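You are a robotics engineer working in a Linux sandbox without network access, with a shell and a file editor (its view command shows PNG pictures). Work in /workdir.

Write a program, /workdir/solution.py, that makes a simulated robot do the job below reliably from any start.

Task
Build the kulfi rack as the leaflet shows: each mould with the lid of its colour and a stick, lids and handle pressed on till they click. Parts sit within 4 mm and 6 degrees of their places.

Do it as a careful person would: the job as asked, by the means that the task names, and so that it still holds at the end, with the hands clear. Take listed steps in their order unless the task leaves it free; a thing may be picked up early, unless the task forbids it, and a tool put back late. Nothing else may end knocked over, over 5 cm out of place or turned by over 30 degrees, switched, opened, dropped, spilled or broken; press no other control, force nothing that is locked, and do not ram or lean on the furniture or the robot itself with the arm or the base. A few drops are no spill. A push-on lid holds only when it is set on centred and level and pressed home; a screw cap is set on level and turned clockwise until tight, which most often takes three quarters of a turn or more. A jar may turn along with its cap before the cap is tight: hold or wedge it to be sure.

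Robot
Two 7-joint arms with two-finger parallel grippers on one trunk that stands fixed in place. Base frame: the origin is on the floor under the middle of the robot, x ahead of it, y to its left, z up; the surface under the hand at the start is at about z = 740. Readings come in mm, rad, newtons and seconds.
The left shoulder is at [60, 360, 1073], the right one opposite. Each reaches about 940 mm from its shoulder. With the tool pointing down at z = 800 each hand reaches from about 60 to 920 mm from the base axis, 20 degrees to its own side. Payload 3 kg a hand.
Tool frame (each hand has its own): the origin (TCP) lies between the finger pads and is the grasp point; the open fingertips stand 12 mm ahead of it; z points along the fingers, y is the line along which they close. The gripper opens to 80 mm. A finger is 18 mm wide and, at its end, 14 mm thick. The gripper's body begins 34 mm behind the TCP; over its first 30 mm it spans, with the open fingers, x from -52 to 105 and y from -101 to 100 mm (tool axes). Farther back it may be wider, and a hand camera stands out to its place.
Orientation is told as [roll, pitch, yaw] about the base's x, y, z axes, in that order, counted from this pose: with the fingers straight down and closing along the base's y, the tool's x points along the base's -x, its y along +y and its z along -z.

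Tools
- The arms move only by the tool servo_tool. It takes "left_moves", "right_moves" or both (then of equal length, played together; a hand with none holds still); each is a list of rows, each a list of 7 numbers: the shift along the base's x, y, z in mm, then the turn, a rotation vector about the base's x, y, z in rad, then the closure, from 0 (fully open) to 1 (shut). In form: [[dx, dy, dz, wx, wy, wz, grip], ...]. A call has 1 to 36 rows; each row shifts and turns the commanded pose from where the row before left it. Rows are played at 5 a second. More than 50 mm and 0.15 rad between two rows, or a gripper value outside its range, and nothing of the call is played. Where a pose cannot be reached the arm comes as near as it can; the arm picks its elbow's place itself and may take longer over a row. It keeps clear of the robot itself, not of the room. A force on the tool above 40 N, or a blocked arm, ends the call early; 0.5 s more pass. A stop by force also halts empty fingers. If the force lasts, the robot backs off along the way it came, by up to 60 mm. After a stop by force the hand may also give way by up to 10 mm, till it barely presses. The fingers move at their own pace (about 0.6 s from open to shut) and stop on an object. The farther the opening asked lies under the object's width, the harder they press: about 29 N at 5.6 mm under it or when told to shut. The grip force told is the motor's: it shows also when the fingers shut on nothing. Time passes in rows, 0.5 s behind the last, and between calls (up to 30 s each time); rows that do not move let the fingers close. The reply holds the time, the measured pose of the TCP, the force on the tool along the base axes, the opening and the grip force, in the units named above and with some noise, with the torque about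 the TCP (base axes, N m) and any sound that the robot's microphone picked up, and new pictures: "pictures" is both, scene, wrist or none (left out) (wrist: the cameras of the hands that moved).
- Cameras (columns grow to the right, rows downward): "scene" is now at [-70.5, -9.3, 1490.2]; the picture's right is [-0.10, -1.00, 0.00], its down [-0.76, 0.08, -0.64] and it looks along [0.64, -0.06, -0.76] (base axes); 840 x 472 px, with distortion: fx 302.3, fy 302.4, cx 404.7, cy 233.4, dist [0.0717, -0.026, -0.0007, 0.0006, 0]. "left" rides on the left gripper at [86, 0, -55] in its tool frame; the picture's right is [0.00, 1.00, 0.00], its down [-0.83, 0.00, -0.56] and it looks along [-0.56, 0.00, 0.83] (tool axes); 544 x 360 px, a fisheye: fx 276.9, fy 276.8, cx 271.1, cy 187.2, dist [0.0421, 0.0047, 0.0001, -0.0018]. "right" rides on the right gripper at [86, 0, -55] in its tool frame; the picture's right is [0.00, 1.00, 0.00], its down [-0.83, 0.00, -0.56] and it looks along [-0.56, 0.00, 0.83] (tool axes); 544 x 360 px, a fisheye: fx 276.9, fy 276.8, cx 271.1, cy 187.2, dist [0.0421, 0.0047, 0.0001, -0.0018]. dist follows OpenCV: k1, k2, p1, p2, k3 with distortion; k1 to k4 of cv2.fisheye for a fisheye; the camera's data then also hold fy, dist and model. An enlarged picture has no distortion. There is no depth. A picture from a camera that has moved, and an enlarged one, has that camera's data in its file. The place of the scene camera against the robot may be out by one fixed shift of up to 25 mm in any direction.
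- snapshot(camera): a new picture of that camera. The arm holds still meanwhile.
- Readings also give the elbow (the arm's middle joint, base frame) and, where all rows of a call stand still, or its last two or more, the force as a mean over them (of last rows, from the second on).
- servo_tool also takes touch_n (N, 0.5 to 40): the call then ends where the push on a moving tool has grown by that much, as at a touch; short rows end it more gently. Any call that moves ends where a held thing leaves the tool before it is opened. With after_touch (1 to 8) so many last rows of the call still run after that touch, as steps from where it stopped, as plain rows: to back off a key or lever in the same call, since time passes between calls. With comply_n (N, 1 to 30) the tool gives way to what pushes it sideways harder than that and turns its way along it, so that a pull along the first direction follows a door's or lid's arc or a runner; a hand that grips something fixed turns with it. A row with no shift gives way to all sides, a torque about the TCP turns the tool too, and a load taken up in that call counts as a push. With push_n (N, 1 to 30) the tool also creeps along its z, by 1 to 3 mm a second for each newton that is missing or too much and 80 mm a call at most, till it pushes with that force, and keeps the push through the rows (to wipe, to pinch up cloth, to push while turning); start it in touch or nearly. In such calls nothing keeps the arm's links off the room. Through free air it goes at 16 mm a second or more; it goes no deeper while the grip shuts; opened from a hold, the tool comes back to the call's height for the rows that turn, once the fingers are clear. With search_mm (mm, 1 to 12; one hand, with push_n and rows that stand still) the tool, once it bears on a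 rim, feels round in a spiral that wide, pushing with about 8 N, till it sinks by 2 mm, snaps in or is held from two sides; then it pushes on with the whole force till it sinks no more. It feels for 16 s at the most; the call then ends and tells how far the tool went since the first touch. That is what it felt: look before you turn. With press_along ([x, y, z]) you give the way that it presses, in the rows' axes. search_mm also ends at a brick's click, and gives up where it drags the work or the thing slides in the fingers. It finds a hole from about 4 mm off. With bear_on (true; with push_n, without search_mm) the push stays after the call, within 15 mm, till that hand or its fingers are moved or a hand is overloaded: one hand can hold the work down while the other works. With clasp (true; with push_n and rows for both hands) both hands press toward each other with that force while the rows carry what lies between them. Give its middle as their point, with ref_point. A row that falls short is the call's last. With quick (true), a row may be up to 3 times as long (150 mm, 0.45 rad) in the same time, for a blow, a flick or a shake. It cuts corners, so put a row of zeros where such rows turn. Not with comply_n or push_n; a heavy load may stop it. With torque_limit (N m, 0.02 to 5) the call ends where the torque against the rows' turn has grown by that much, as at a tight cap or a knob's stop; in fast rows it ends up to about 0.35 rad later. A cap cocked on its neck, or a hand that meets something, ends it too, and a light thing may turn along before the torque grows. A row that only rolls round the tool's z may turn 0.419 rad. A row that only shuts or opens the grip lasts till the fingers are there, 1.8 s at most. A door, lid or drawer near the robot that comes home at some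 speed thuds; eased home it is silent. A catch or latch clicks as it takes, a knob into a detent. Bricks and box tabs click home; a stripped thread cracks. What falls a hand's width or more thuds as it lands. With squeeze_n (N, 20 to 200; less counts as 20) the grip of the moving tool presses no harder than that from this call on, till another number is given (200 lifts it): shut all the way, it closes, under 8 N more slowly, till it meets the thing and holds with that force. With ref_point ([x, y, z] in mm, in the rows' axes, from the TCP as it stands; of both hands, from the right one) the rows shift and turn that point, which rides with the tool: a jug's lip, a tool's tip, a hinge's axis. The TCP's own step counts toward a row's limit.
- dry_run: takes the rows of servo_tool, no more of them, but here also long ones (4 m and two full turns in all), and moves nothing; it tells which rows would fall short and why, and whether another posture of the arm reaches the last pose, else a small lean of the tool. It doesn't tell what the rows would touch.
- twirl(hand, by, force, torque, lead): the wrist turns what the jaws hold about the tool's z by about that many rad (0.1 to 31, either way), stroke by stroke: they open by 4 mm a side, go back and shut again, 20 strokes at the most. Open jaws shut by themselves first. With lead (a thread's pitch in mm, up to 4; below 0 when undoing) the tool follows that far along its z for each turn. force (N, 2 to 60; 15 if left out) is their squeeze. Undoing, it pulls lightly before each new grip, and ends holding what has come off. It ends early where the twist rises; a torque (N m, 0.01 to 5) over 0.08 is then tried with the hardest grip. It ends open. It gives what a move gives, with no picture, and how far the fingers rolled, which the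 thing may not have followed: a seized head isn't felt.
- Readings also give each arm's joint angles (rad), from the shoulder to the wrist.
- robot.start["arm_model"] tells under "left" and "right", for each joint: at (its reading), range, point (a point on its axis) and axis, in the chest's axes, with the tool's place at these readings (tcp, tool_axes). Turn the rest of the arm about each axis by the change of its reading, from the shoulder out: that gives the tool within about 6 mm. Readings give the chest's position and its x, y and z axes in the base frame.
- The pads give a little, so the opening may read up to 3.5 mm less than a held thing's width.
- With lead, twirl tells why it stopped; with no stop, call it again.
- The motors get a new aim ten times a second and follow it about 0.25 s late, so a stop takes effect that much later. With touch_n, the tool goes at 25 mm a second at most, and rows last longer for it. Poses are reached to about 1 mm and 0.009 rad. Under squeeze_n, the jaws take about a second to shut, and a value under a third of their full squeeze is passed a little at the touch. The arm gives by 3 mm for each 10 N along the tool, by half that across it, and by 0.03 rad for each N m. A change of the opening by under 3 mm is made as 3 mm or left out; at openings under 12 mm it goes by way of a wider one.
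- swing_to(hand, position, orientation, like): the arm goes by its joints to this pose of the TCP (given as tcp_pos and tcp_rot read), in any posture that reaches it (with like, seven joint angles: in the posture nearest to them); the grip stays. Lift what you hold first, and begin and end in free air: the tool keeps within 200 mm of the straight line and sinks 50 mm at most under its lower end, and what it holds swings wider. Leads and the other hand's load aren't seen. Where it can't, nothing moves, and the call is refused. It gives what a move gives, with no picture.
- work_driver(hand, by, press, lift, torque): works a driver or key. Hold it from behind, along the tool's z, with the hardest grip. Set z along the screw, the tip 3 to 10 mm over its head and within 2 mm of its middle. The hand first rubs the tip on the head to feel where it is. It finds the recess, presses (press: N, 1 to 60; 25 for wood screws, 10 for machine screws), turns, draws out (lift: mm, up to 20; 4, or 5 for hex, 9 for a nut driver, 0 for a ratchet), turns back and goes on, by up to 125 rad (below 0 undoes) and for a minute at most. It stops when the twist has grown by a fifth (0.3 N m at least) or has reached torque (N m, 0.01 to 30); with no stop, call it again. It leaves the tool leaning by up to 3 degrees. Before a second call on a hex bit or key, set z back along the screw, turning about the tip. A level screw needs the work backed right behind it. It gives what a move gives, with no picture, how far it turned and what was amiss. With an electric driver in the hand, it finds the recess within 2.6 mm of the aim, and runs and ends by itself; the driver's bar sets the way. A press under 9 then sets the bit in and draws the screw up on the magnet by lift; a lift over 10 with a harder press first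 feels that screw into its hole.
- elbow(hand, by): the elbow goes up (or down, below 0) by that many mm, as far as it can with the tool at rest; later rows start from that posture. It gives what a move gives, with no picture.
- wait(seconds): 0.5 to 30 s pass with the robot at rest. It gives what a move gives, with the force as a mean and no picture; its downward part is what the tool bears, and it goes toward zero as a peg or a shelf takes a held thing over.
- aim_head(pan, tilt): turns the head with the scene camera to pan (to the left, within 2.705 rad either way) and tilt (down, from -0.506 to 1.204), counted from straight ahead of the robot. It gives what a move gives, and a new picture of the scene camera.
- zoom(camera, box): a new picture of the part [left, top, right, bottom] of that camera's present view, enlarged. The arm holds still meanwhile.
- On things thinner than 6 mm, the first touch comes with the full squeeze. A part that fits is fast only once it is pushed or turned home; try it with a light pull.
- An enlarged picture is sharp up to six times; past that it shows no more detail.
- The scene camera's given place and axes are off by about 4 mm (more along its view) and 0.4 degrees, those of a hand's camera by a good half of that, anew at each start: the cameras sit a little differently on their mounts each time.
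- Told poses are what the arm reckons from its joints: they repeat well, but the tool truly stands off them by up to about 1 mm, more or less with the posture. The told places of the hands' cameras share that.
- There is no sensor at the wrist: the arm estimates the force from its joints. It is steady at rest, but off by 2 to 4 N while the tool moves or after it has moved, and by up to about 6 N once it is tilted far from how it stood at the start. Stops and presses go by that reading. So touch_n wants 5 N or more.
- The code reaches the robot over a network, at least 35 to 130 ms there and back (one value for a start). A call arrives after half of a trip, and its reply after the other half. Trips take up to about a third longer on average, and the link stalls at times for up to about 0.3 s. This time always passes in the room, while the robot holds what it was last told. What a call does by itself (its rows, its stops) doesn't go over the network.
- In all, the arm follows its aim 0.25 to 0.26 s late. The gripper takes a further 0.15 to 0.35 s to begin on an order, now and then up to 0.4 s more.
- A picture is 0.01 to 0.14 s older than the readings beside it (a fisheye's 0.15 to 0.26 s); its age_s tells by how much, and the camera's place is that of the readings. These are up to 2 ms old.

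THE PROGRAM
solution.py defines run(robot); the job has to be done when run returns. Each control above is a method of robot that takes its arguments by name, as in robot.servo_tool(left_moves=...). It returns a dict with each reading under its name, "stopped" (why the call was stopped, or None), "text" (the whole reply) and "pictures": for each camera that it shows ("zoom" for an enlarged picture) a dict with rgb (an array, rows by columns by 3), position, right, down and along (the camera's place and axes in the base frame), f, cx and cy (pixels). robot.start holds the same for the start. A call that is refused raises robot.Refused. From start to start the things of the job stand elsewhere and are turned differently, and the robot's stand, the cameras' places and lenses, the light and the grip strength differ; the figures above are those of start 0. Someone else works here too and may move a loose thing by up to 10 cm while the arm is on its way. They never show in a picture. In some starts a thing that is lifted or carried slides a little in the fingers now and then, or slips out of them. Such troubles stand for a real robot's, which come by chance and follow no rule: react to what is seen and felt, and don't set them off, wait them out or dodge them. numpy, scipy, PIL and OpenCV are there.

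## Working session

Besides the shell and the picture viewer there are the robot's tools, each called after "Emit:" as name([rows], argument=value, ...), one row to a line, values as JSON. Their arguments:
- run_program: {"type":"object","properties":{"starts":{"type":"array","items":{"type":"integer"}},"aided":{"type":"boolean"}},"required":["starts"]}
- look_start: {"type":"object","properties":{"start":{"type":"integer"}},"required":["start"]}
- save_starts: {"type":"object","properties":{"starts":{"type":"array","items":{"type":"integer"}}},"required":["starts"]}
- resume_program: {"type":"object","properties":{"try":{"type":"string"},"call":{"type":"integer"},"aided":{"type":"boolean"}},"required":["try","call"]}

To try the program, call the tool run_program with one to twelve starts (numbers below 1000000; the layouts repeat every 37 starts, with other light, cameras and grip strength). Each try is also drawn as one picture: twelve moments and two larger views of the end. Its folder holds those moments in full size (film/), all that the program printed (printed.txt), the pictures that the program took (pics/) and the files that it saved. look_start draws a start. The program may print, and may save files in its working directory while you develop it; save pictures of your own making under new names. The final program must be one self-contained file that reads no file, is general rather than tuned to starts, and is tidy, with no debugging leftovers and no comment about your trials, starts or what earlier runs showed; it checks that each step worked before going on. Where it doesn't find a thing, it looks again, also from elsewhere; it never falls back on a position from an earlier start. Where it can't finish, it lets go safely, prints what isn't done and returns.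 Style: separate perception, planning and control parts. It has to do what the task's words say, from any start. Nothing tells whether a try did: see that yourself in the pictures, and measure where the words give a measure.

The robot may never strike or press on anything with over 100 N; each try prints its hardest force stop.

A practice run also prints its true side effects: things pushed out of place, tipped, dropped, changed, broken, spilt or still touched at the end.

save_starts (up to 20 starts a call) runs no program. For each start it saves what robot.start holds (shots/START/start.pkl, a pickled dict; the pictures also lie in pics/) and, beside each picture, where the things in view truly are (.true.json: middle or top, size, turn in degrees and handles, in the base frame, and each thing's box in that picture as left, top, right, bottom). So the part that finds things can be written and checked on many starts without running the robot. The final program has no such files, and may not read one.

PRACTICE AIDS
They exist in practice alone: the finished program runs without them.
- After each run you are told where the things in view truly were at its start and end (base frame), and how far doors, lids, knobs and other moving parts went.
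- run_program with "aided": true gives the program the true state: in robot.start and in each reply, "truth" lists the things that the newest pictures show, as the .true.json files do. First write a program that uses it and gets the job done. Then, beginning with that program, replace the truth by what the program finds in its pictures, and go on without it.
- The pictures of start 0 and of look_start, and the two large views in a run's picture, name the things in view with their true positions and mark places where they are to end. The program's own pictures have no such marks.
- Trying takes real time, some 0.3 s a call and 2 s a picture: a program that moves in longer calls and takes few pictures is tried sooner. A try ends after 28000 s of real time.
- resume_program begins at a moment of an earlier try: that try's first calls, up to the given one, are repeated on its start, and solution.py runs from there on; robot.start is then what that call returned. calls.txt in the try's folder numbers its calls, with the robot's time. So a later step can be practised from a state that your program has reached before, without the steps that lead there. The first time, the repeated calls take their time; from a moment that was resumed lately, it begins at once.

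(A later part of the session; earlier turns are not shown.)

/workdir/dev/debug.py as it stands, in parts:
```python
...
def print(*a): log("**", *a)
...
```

View /workdir/runs/037_start141/film.png

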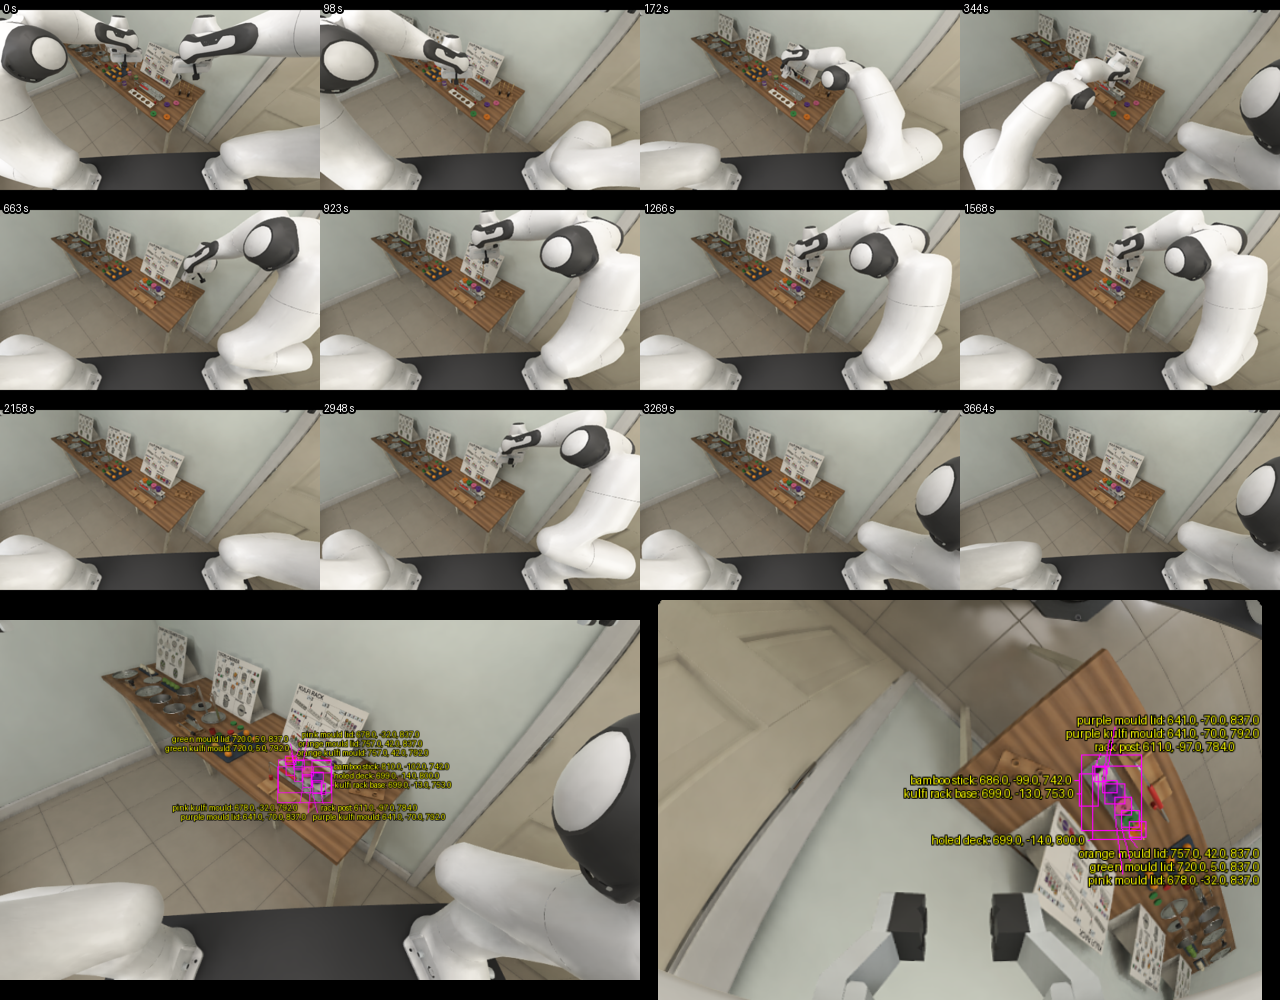

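```bash
cd /workdir; ls runs | tail -15; ls runs/037_start135 runs/037_start135/film; ls runs/037_start135/pics | tail -5; diff -r src dev/src_v37 && echo same; wc -l solution.py
```

```text
035_start8
036_start0
036_start3
037_start135
037_start136
037_start137
037_start138
037_start139
037_start140
037_start141
037_start142
037_start143
037_start144
037_start145
037_start146
runs/037_start135:
calls.txt
film
film.png
pics
printed.txt
solution.py

runs/037_start135/film:
00_0s.png
01_46s.png
02_83s.png
03_113s.png
04_145s.png
05_195s.png
06_264s.png
07_327s.png
08_403s.png
09_501s.png
10_654s.png
11_776s.png
443_zoom.png
444_zoom.json
444_zoom.png
455_zoom.json
455_zoom.png
same
2813 solution.py
```

```bash
cd /workdir; python3 -c "
from PIL import Image
import glob
for s in (135,141):
    f=sorted(glob.glob(f'runs/037_start{s}/film/*.png'))[-1]
    print(f, Image.open(f).size, Image.open(f'runs/037_start{s}/film.png').size)
"; cat runs/037_start141/printed.txt; for s in 135 136 137 138 139 140 142 143 144 145 146; do echo "== $s"; cat runs/037_start$s/printed.txt; done
```

```text
runs/037_start135/film/11_776s.png (640, 400) (1280, 1000)
runs/037_start141/film/11_3664s.png (640, 400) (1280, 1000)
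orange stick: the stick slipped out of the fingers
purple stick: the stick slipped out of the fingers
pink stick: the stick slipped out of the fingers
pink stick: no part can be brought there
pink stick: no part can be brought there
pink stick: no part can be brought there
pink stick: no part can be brought there
pink stick: no part can be brought there
pink stick: no part can be brought there
pink stick: no part can be brought there
purple stick: no part can be brought there
purple stick: no part can be brought there
purple stick: no part can be brought there
purple stick: no part can be brought there
purple stick: no part can be brought there
purple stick: no part can be brought there
purple stick: no part can be brought there
purple stick: no part can be brought there
purple stick: no part can be brought there
Giving up: the next step can't be done
Not done: pink stick, purple stick, handle
== 135
The rack is built.
== 136
The rack is built.
== 137
The rack is built.
== 138
The rack is built.
== 139
The rack is built.
== 140
The rack is built.
== 142
The rack is built.
== 143
The rack is built.
== 144
green mould: the green mould slipped out of the fingers
The rack is built.
== 145
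The rack is built.
== 146
handle: the fingers have no room at the handle
The rack is built.
```

View /workdir/runs/037_start135/film.png

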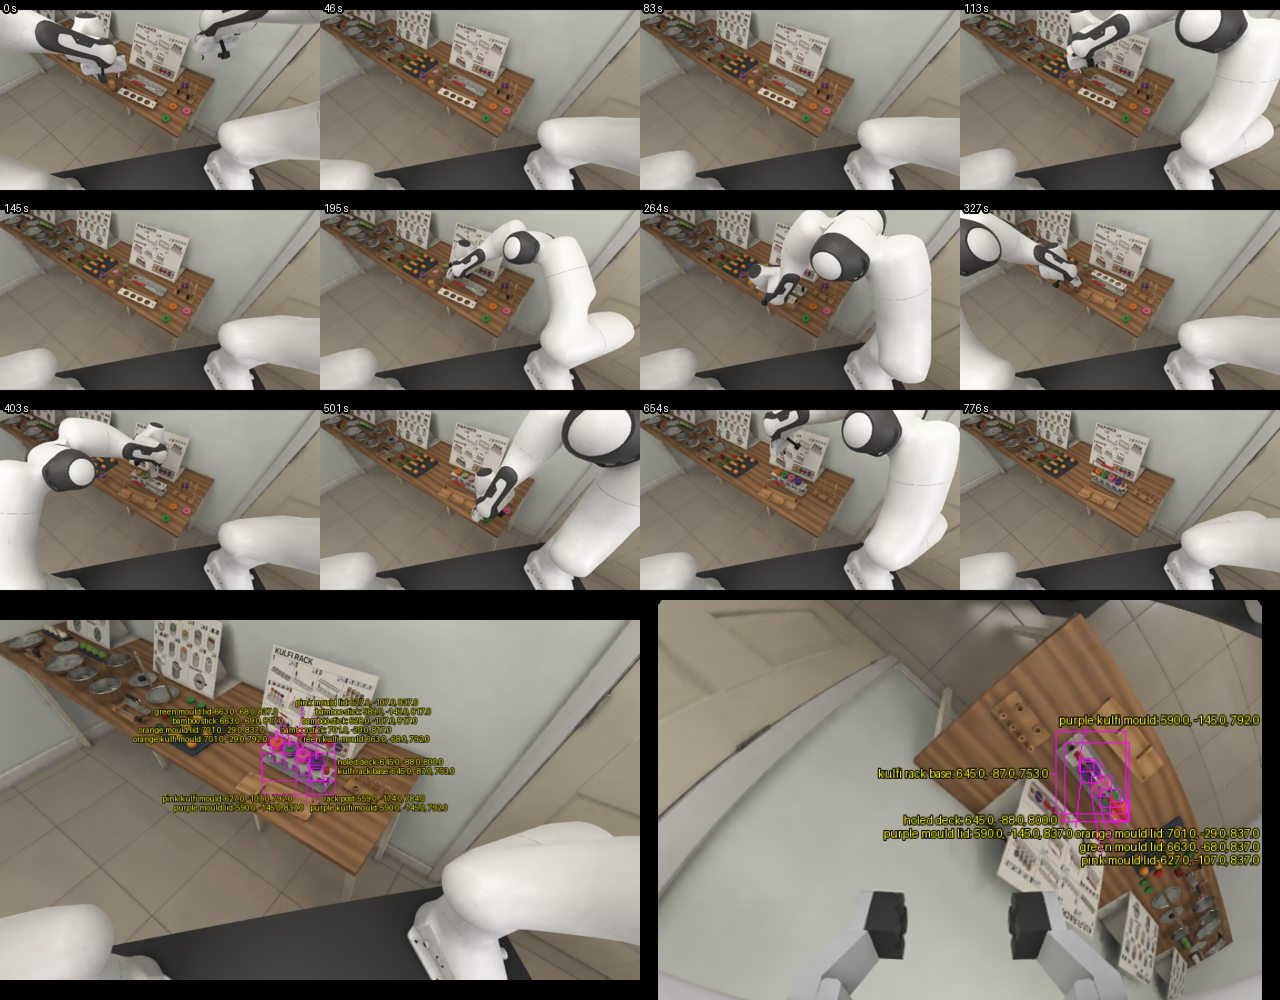

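```bash
cd /workdir; for s in 135 136 137 138 139 140 141 142 143 144 145 146; do echo "$s: $(ls runs/037_start$s/pics/*.png | sort -t/ -k4 -V | tail -4 | xargs -n1 basename | tr '\n' ' ')"; done; tail -25 runs/037_start135/calls.txt | cut -c1-200
```

```text
135: 435_zoom.png 443_zoom.png 444_zoom.png 455_zoom.png 
136: 422_zoom.png 430_zoom.png 431_zoom.png 441_zoom.png 
137: 415_zoom.png 423_zoom.png 424_zoom.png 434_zoom.png 
138: 440_zoom.png 448_zoom.png 449_zoom.png 459_zoom.png 
139: 423_zoom.png 432_zoom.png 433_zoom.png 442_zoom.png 
140: 431_zoom.png 439_zoom.png 440_zoom.png 451_zoom.png 
141: 1466_zoom.png 1469_zoom.png 1479_zoom.png 1488_zoom.png 
142: 425_zoom.png 435_zoom.png 436_zoom.png 447_zoom.png 
143: 425_zoom.png 434_zoom.png 435_zoom.png 444_zoom.png 
144: 469_zoom.png 478_zoom.png 479_zoom.png 488_zoom.png 
145: 424_zoom.png 432_zoom.png 433_zoom.png 441_zoom.png 
146: 477_zoom.png 485_zoom.png 486_zoom.png 498_zoom.png 
388 738.5 s servo_tool
389 738.6 s zoom
390 742.1 s servo_tool
391 742.1 s zoom
392 744.7 s servo_tool
393 746.5 s servo_tool
394 747.4 s servo_tool
395 749.0 s servo_tool
396 750.9 s servo_tool
397 751.0 s dry_run
398 753.6 s servo_tool
399 753.6 s zoom
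400 754.8 s zoom
401 756.3 s servo_tool
402 757.3 s servo_tool
403 760.4 s servo_tool
404 762.6 s servo_tool
405 763.6 s servo_tool
406 764.5 s servo_tool
407 766.1 s servo_tool
408 767.6 s servo_tool
409 769.6 s servo_tool
410 769.6 s zoom
411 770.2 s dry_run
412 776.0 s servo_tool
```

```bash
cd /workdir; python3 - <<'E'
from PIL import Image, ImageDraw
import glob,os
S=range(135,147)
W,H=375,300
m=Image.new('RGB',(4*W,3*H))
for i,s in enumerate(S):
    fs=sorted(glob.glob(f'runs/037_start{s}/pics/*.png'),key=lambda f:int(os.path.basename(f).split('_')[0]))
    im=Image.open(fs[-1]).convert('RGB'); print(s,im.size)
    im.thumbnail((W,H)); m.paste(im,((i%4)*W,(i//4)*H))
    ImageDraw.Draw(m).text(((i%4)*W+4,(i//4)*H+4),str(s),fill=(255,255,0))
m.save('/tmp/m.png')
E
```

```text
135 (544, 544)
136 (544, 544)
137 (544, 544)
138 (544, 544)
139 (544, 544)
140 (544, 544)
141 (544, 544)
142 (544, 544)
143 (544, 544)
144 (544, 544)
145 (544, 544)
146 (544, 544)
```

View /tmp/m.png

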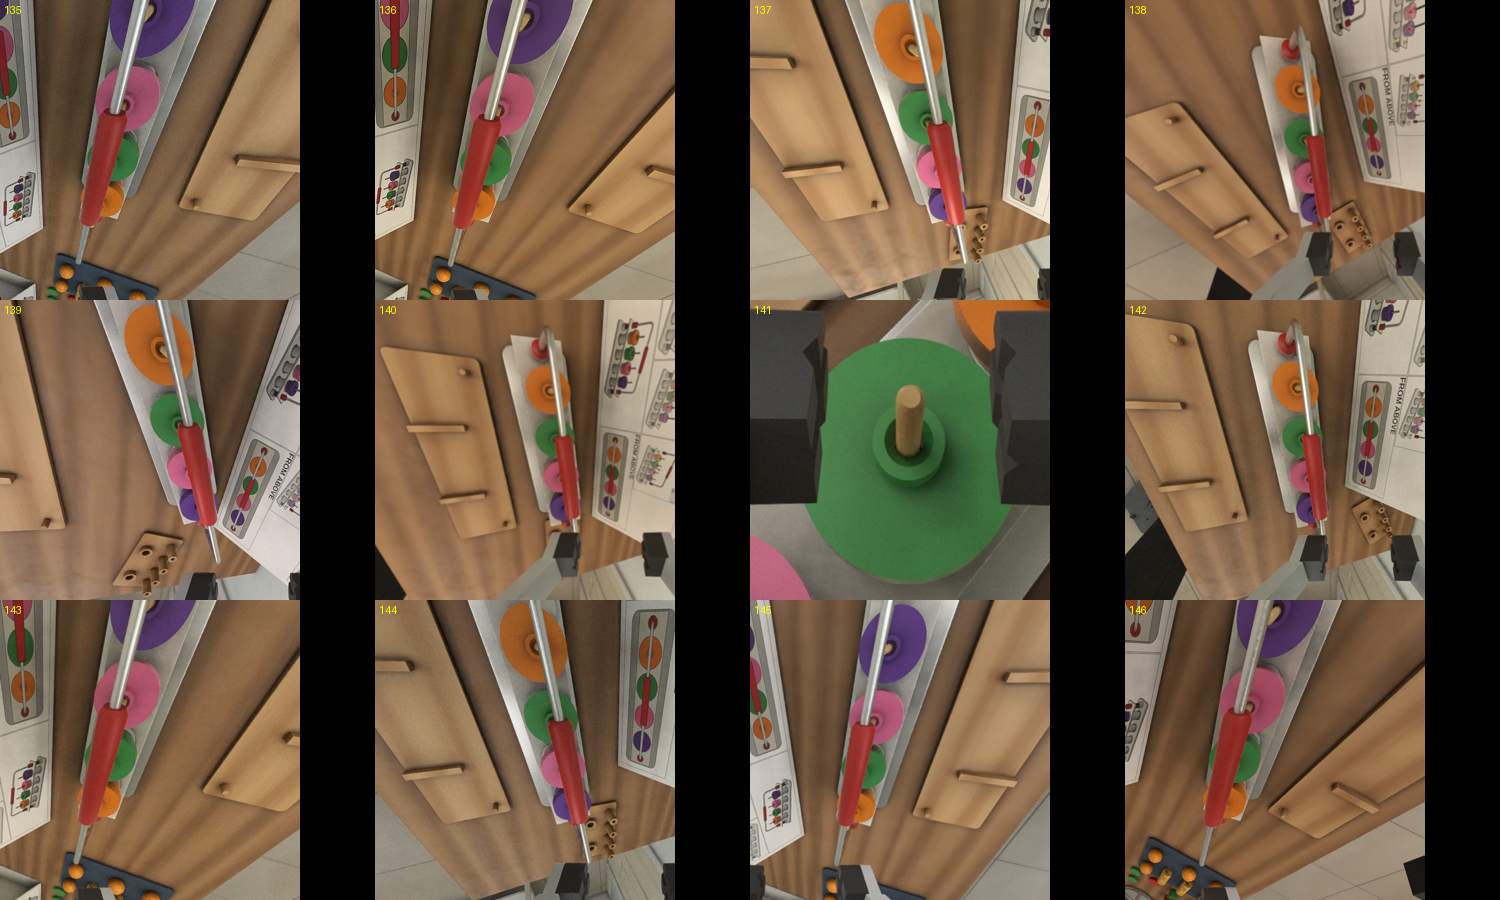

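```bash
cd /workdir; cat src/h_job.py
```

```text
# ======================================================================================
# The job
# ======================================================================================

EASY = 60       # the highest cost of a transfer that is taken without looking for a better way
STROKES = 10    # the most that are made with a rake before it is put back


@dataclass(eq=False)
class Seat:
    """A place for a part, with the things that fit it and the one that was put there.

    It lies on its supports (things or other seats), that far off their middle and at that height.
    """
    name: str
    kind: Kind
    choices: list
    supports: list
    height: float
    offset: tuple = (0, 0)
    part: Thing = None
    patience: int = 10

    @property
    def bearers(self):
        return [it.part if isinstance(it, Seat) else it for it in self.supports]

    @property
    def ready(self):
        """Whether the bearers are known to be in place."""
        return all(it and not it.lost and (it.carrier or it.shape not in KINDS)
                   for it in self.bearers)

    def spots(self):
        """Where each bearer meets the part."""
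        spots = [it.middle + facing_away(it.pose)[:3, :2] @ self.offset for it in self.bearers]
        return [np.r_[spot[:2], TABLE + self.height + self.kind.depth] for spot in spots]

    def pose(self):
        spots = self.spots()
        dx, dy, _ = spots[1] - spots[0] if len(spots) > 1 else self.bearers[0].pose[:3, 0]
        return upright(*np.mean(spots, 0)[:2], TABLE + self.height, np.arctan2(dy, dx))


def leaflet_steps(world):
    """The seats of each step of the leaflet."""
    posts = [Seat(f"{side} post", POSTS, world.all_of(POST), world.all_of(BASE), 10, (x, 0))
             for side, x in zip(SIDES, PIN_PLACES)]
    deck = Seat("deck", DECKS, world.all_of(DECK), posts, 58)
    moulds, lids, sticks = [], [], []
    for colour, x in MOULD_PLACES.items():
        moulds += [Seat(f"{colour} mould", MOULDS, world.all_of(MOULD, colour), [deck], 10, (x, 0))]
        lids += [Seat(f"{colour} lid", LIDS, world.all_of(LID, colour), moulds[-1:], 87.5)]
        sticks += [Seat(f"{colour} stick", STICKS, world.all_of(STICK), lids[-1:], 15)]
    handle = Seat("handle", HANDLES, world.all_of(HANDLE), [deck], 63)
    return [posts, [deck], moulds, lids, sticks, [handle]]


def holder_seat(stick):
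    """The place in the holder where this stick stands."""
    holder = stick.carrier
    offset = (stick.middle - holder.middle) @ facing_away(holder.pose)[:3, :2]
    return Seat("holder", replace(STICKS, depth=35, hover=70), [stick], [holder], 8, offset)


class Builder:
    """Takes the parts to their seats, step by step, and tries again what did not work."""

    def __init__(self, robot):
        self.world = World()
        self.crew = Crew(robot, self.world)
        self.observer = Observer(robot, self.crew)
        self.handler = Handler(self.crew, self.observer)
        self.steps, self.failures = [], Counter()

    @property
    def seats(self):
        return list(itertools.chain(*self.steps))

    def build(self):
        self.observer.survey()
        self.steps = leaflet_steps(self.world)
        while seats := self.due_seats():
            seats = [seat for seat in seats if seat.patience > 0 and seat.ready]
            if not seats:
                raise Setback("the next step can't be done")
            self.attempt(seats)

    def due_seats(self):
        """The empty seats of the first step that is not done, once all things are looked for."""
        with contextlib.suppress(Setback):
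            self.observer.find_missing()
        for seat in self.seats:
            if seat.part and not seat.part.carrier:
                seat.part = None
        empty = [[seat for seat in step if not seat.part] for step in self.steps]
        return next(filter(None, empty), [])

    def attempt(self, seats):
        """Tries to bring one part to one of these seats, or nearer to that."""
        seat, plan = seats[0], None
        try:
            if choice := self.choose(seats):
                seat, plan = choice
                self.transfer(seat, plan)
            else:
                thing, plan = self.choose_rake(seats)
                self.rake_out(thing, plan)
        except Setback as why:
            print(f"{seat.name}: {why}")
            if plan and not isinstance(why, Slip):
                self.failures[plan.thing, plan.side, plan.grip] += 1
            self.handler.free_hand()
        seat.patience -= 1

    def transfer(self, seat, plan):
        if seat.kind is HANDLES and not plan.aside:
            self.observer.measure_ahead(seat.bearers[0], seat.spots()[0])
        self.handler.pick(plan)
        if plan.grip.passes:
            self.handler.hand_over()
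        if plan.aside:
            self.handler.put_down(plan.goal)
        else:
            self.handler.put_in(seat)

    def rake_out(self, thing, plan):
        """Borrows a stick to draw a thing to where it can be taken."""
        rake = plan.thing
        home = next((seat for seat in self.seats if seat.part is rake), None) or holder_seat(rake)
        self.handler.pick(plan)
        for _ in range(STROKES):
            with trying(thing.name):
                self.observer.find_missing()
                if (thing.lost or not self.handler.rake(thing)
                        or is_free(thing, self.crew.obstacles(thing))):
                    break
        self.handler.put_in(home)

    def finish(self):
        """Takes the hands away and tells what is left to do."""
        with contextlib.suppress(Setback):
            self.handler.free_hand()
            self.crew.park()
        undone = [seat.name for seat in self.seats if not seat.part]
        if undone or not self.steps:
            print("Not done:", ", ".join(undone) or "the whole rack")
        else:
            print("The rack is built.")

    # ------------------------------------------------------------ choosing

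    def spares(self, seat):
        """The things that could go to a seat."""
        seated = [other.part for other in self.seats]
        return [thing for thing in seat.choices if thing not in seated and not thing.lost]

    def pickup(self, thing):
        return Pickup(thing, self.crew.obstacles(thing), self.failures)

    def transfers(self, seat, detours):
        """The transfers that serve a seat, the best first; with detours, also by way of a rest."""
        plans = []
        for pickup in map(self.pickup, self.spares(seat)):
            plans += [pickup.transfers(seat.pose())]
            plans += [pickup.detours(self.world, seat.pose())] if detours else []
        return heapq.merge(*plans, key=by_cost)

    def choose(self, seats):
        """The first seat with an easy transfer; failing that, the first with any."""
        for detours, seat in itertools.product((False, True), seats):
            for plan in at_most(12, self.transfers(seat, detours)):
                if plan.cost > EASY and not detours:
                    break
                if self.can_do(plan):
                    return seat, plan
        return None

    def choose_rake(self, seats):
        """A part that lies where no hand can take it, and how to take a stick that gets it out."""
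        sticks = [stick for stick in self.world.all_of(STICK) if stick.carrier and not stick.lost]
        for thing in dict.fromkeys(itertools.chain(*map(self.spares, seats))):
            for side in nearest_first(thing.middle) * can_be_raked(thing):
                plans = heapq.merge(*[self.pickup(it).takings() for it in sticks], key=by_cost)
                plans = at_most(6, (plan for plan in plans if plan.side == side))
                for plan in at_most(1, filter(self.can_do, plans)):
                    if any(Raking(self.world, thing, plan.thing, side, plan.hold).series()):
                        return thing, plan
        self.crew.untwist()
        raise Setback("no part can be brought there")

    def can_do(self, plan):
        """Whether the arm reaches every pose of a transfer."""
        self.crew.take(plan.side)
        entry, lookout = way_in(plan.thing, plan.pick)
        onward = []
        if plan.place and not plan.grip.passes:
            above = raised(plan.place.tool, KINDS[plan.thing.shape].hover)
            load = replace(plan.thing, pose=plan.hold)
            onward = [*self.crew.route(entry, above, load, plan.thing), plan.place.tool]
        reached = self.crew.can_travel(lookout, entry, plan.pick.tool, entry, *onward)
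        self.failures[plan.thing, plan.side, plan.grip] += 0.5 * (not reached)
        return reached


def run(robot):
    builder = Builder(robot)
    try:
        builder.build()
    except Setback as why:
        print("Giving up:", why)
    finally:
        builder.finish()
```

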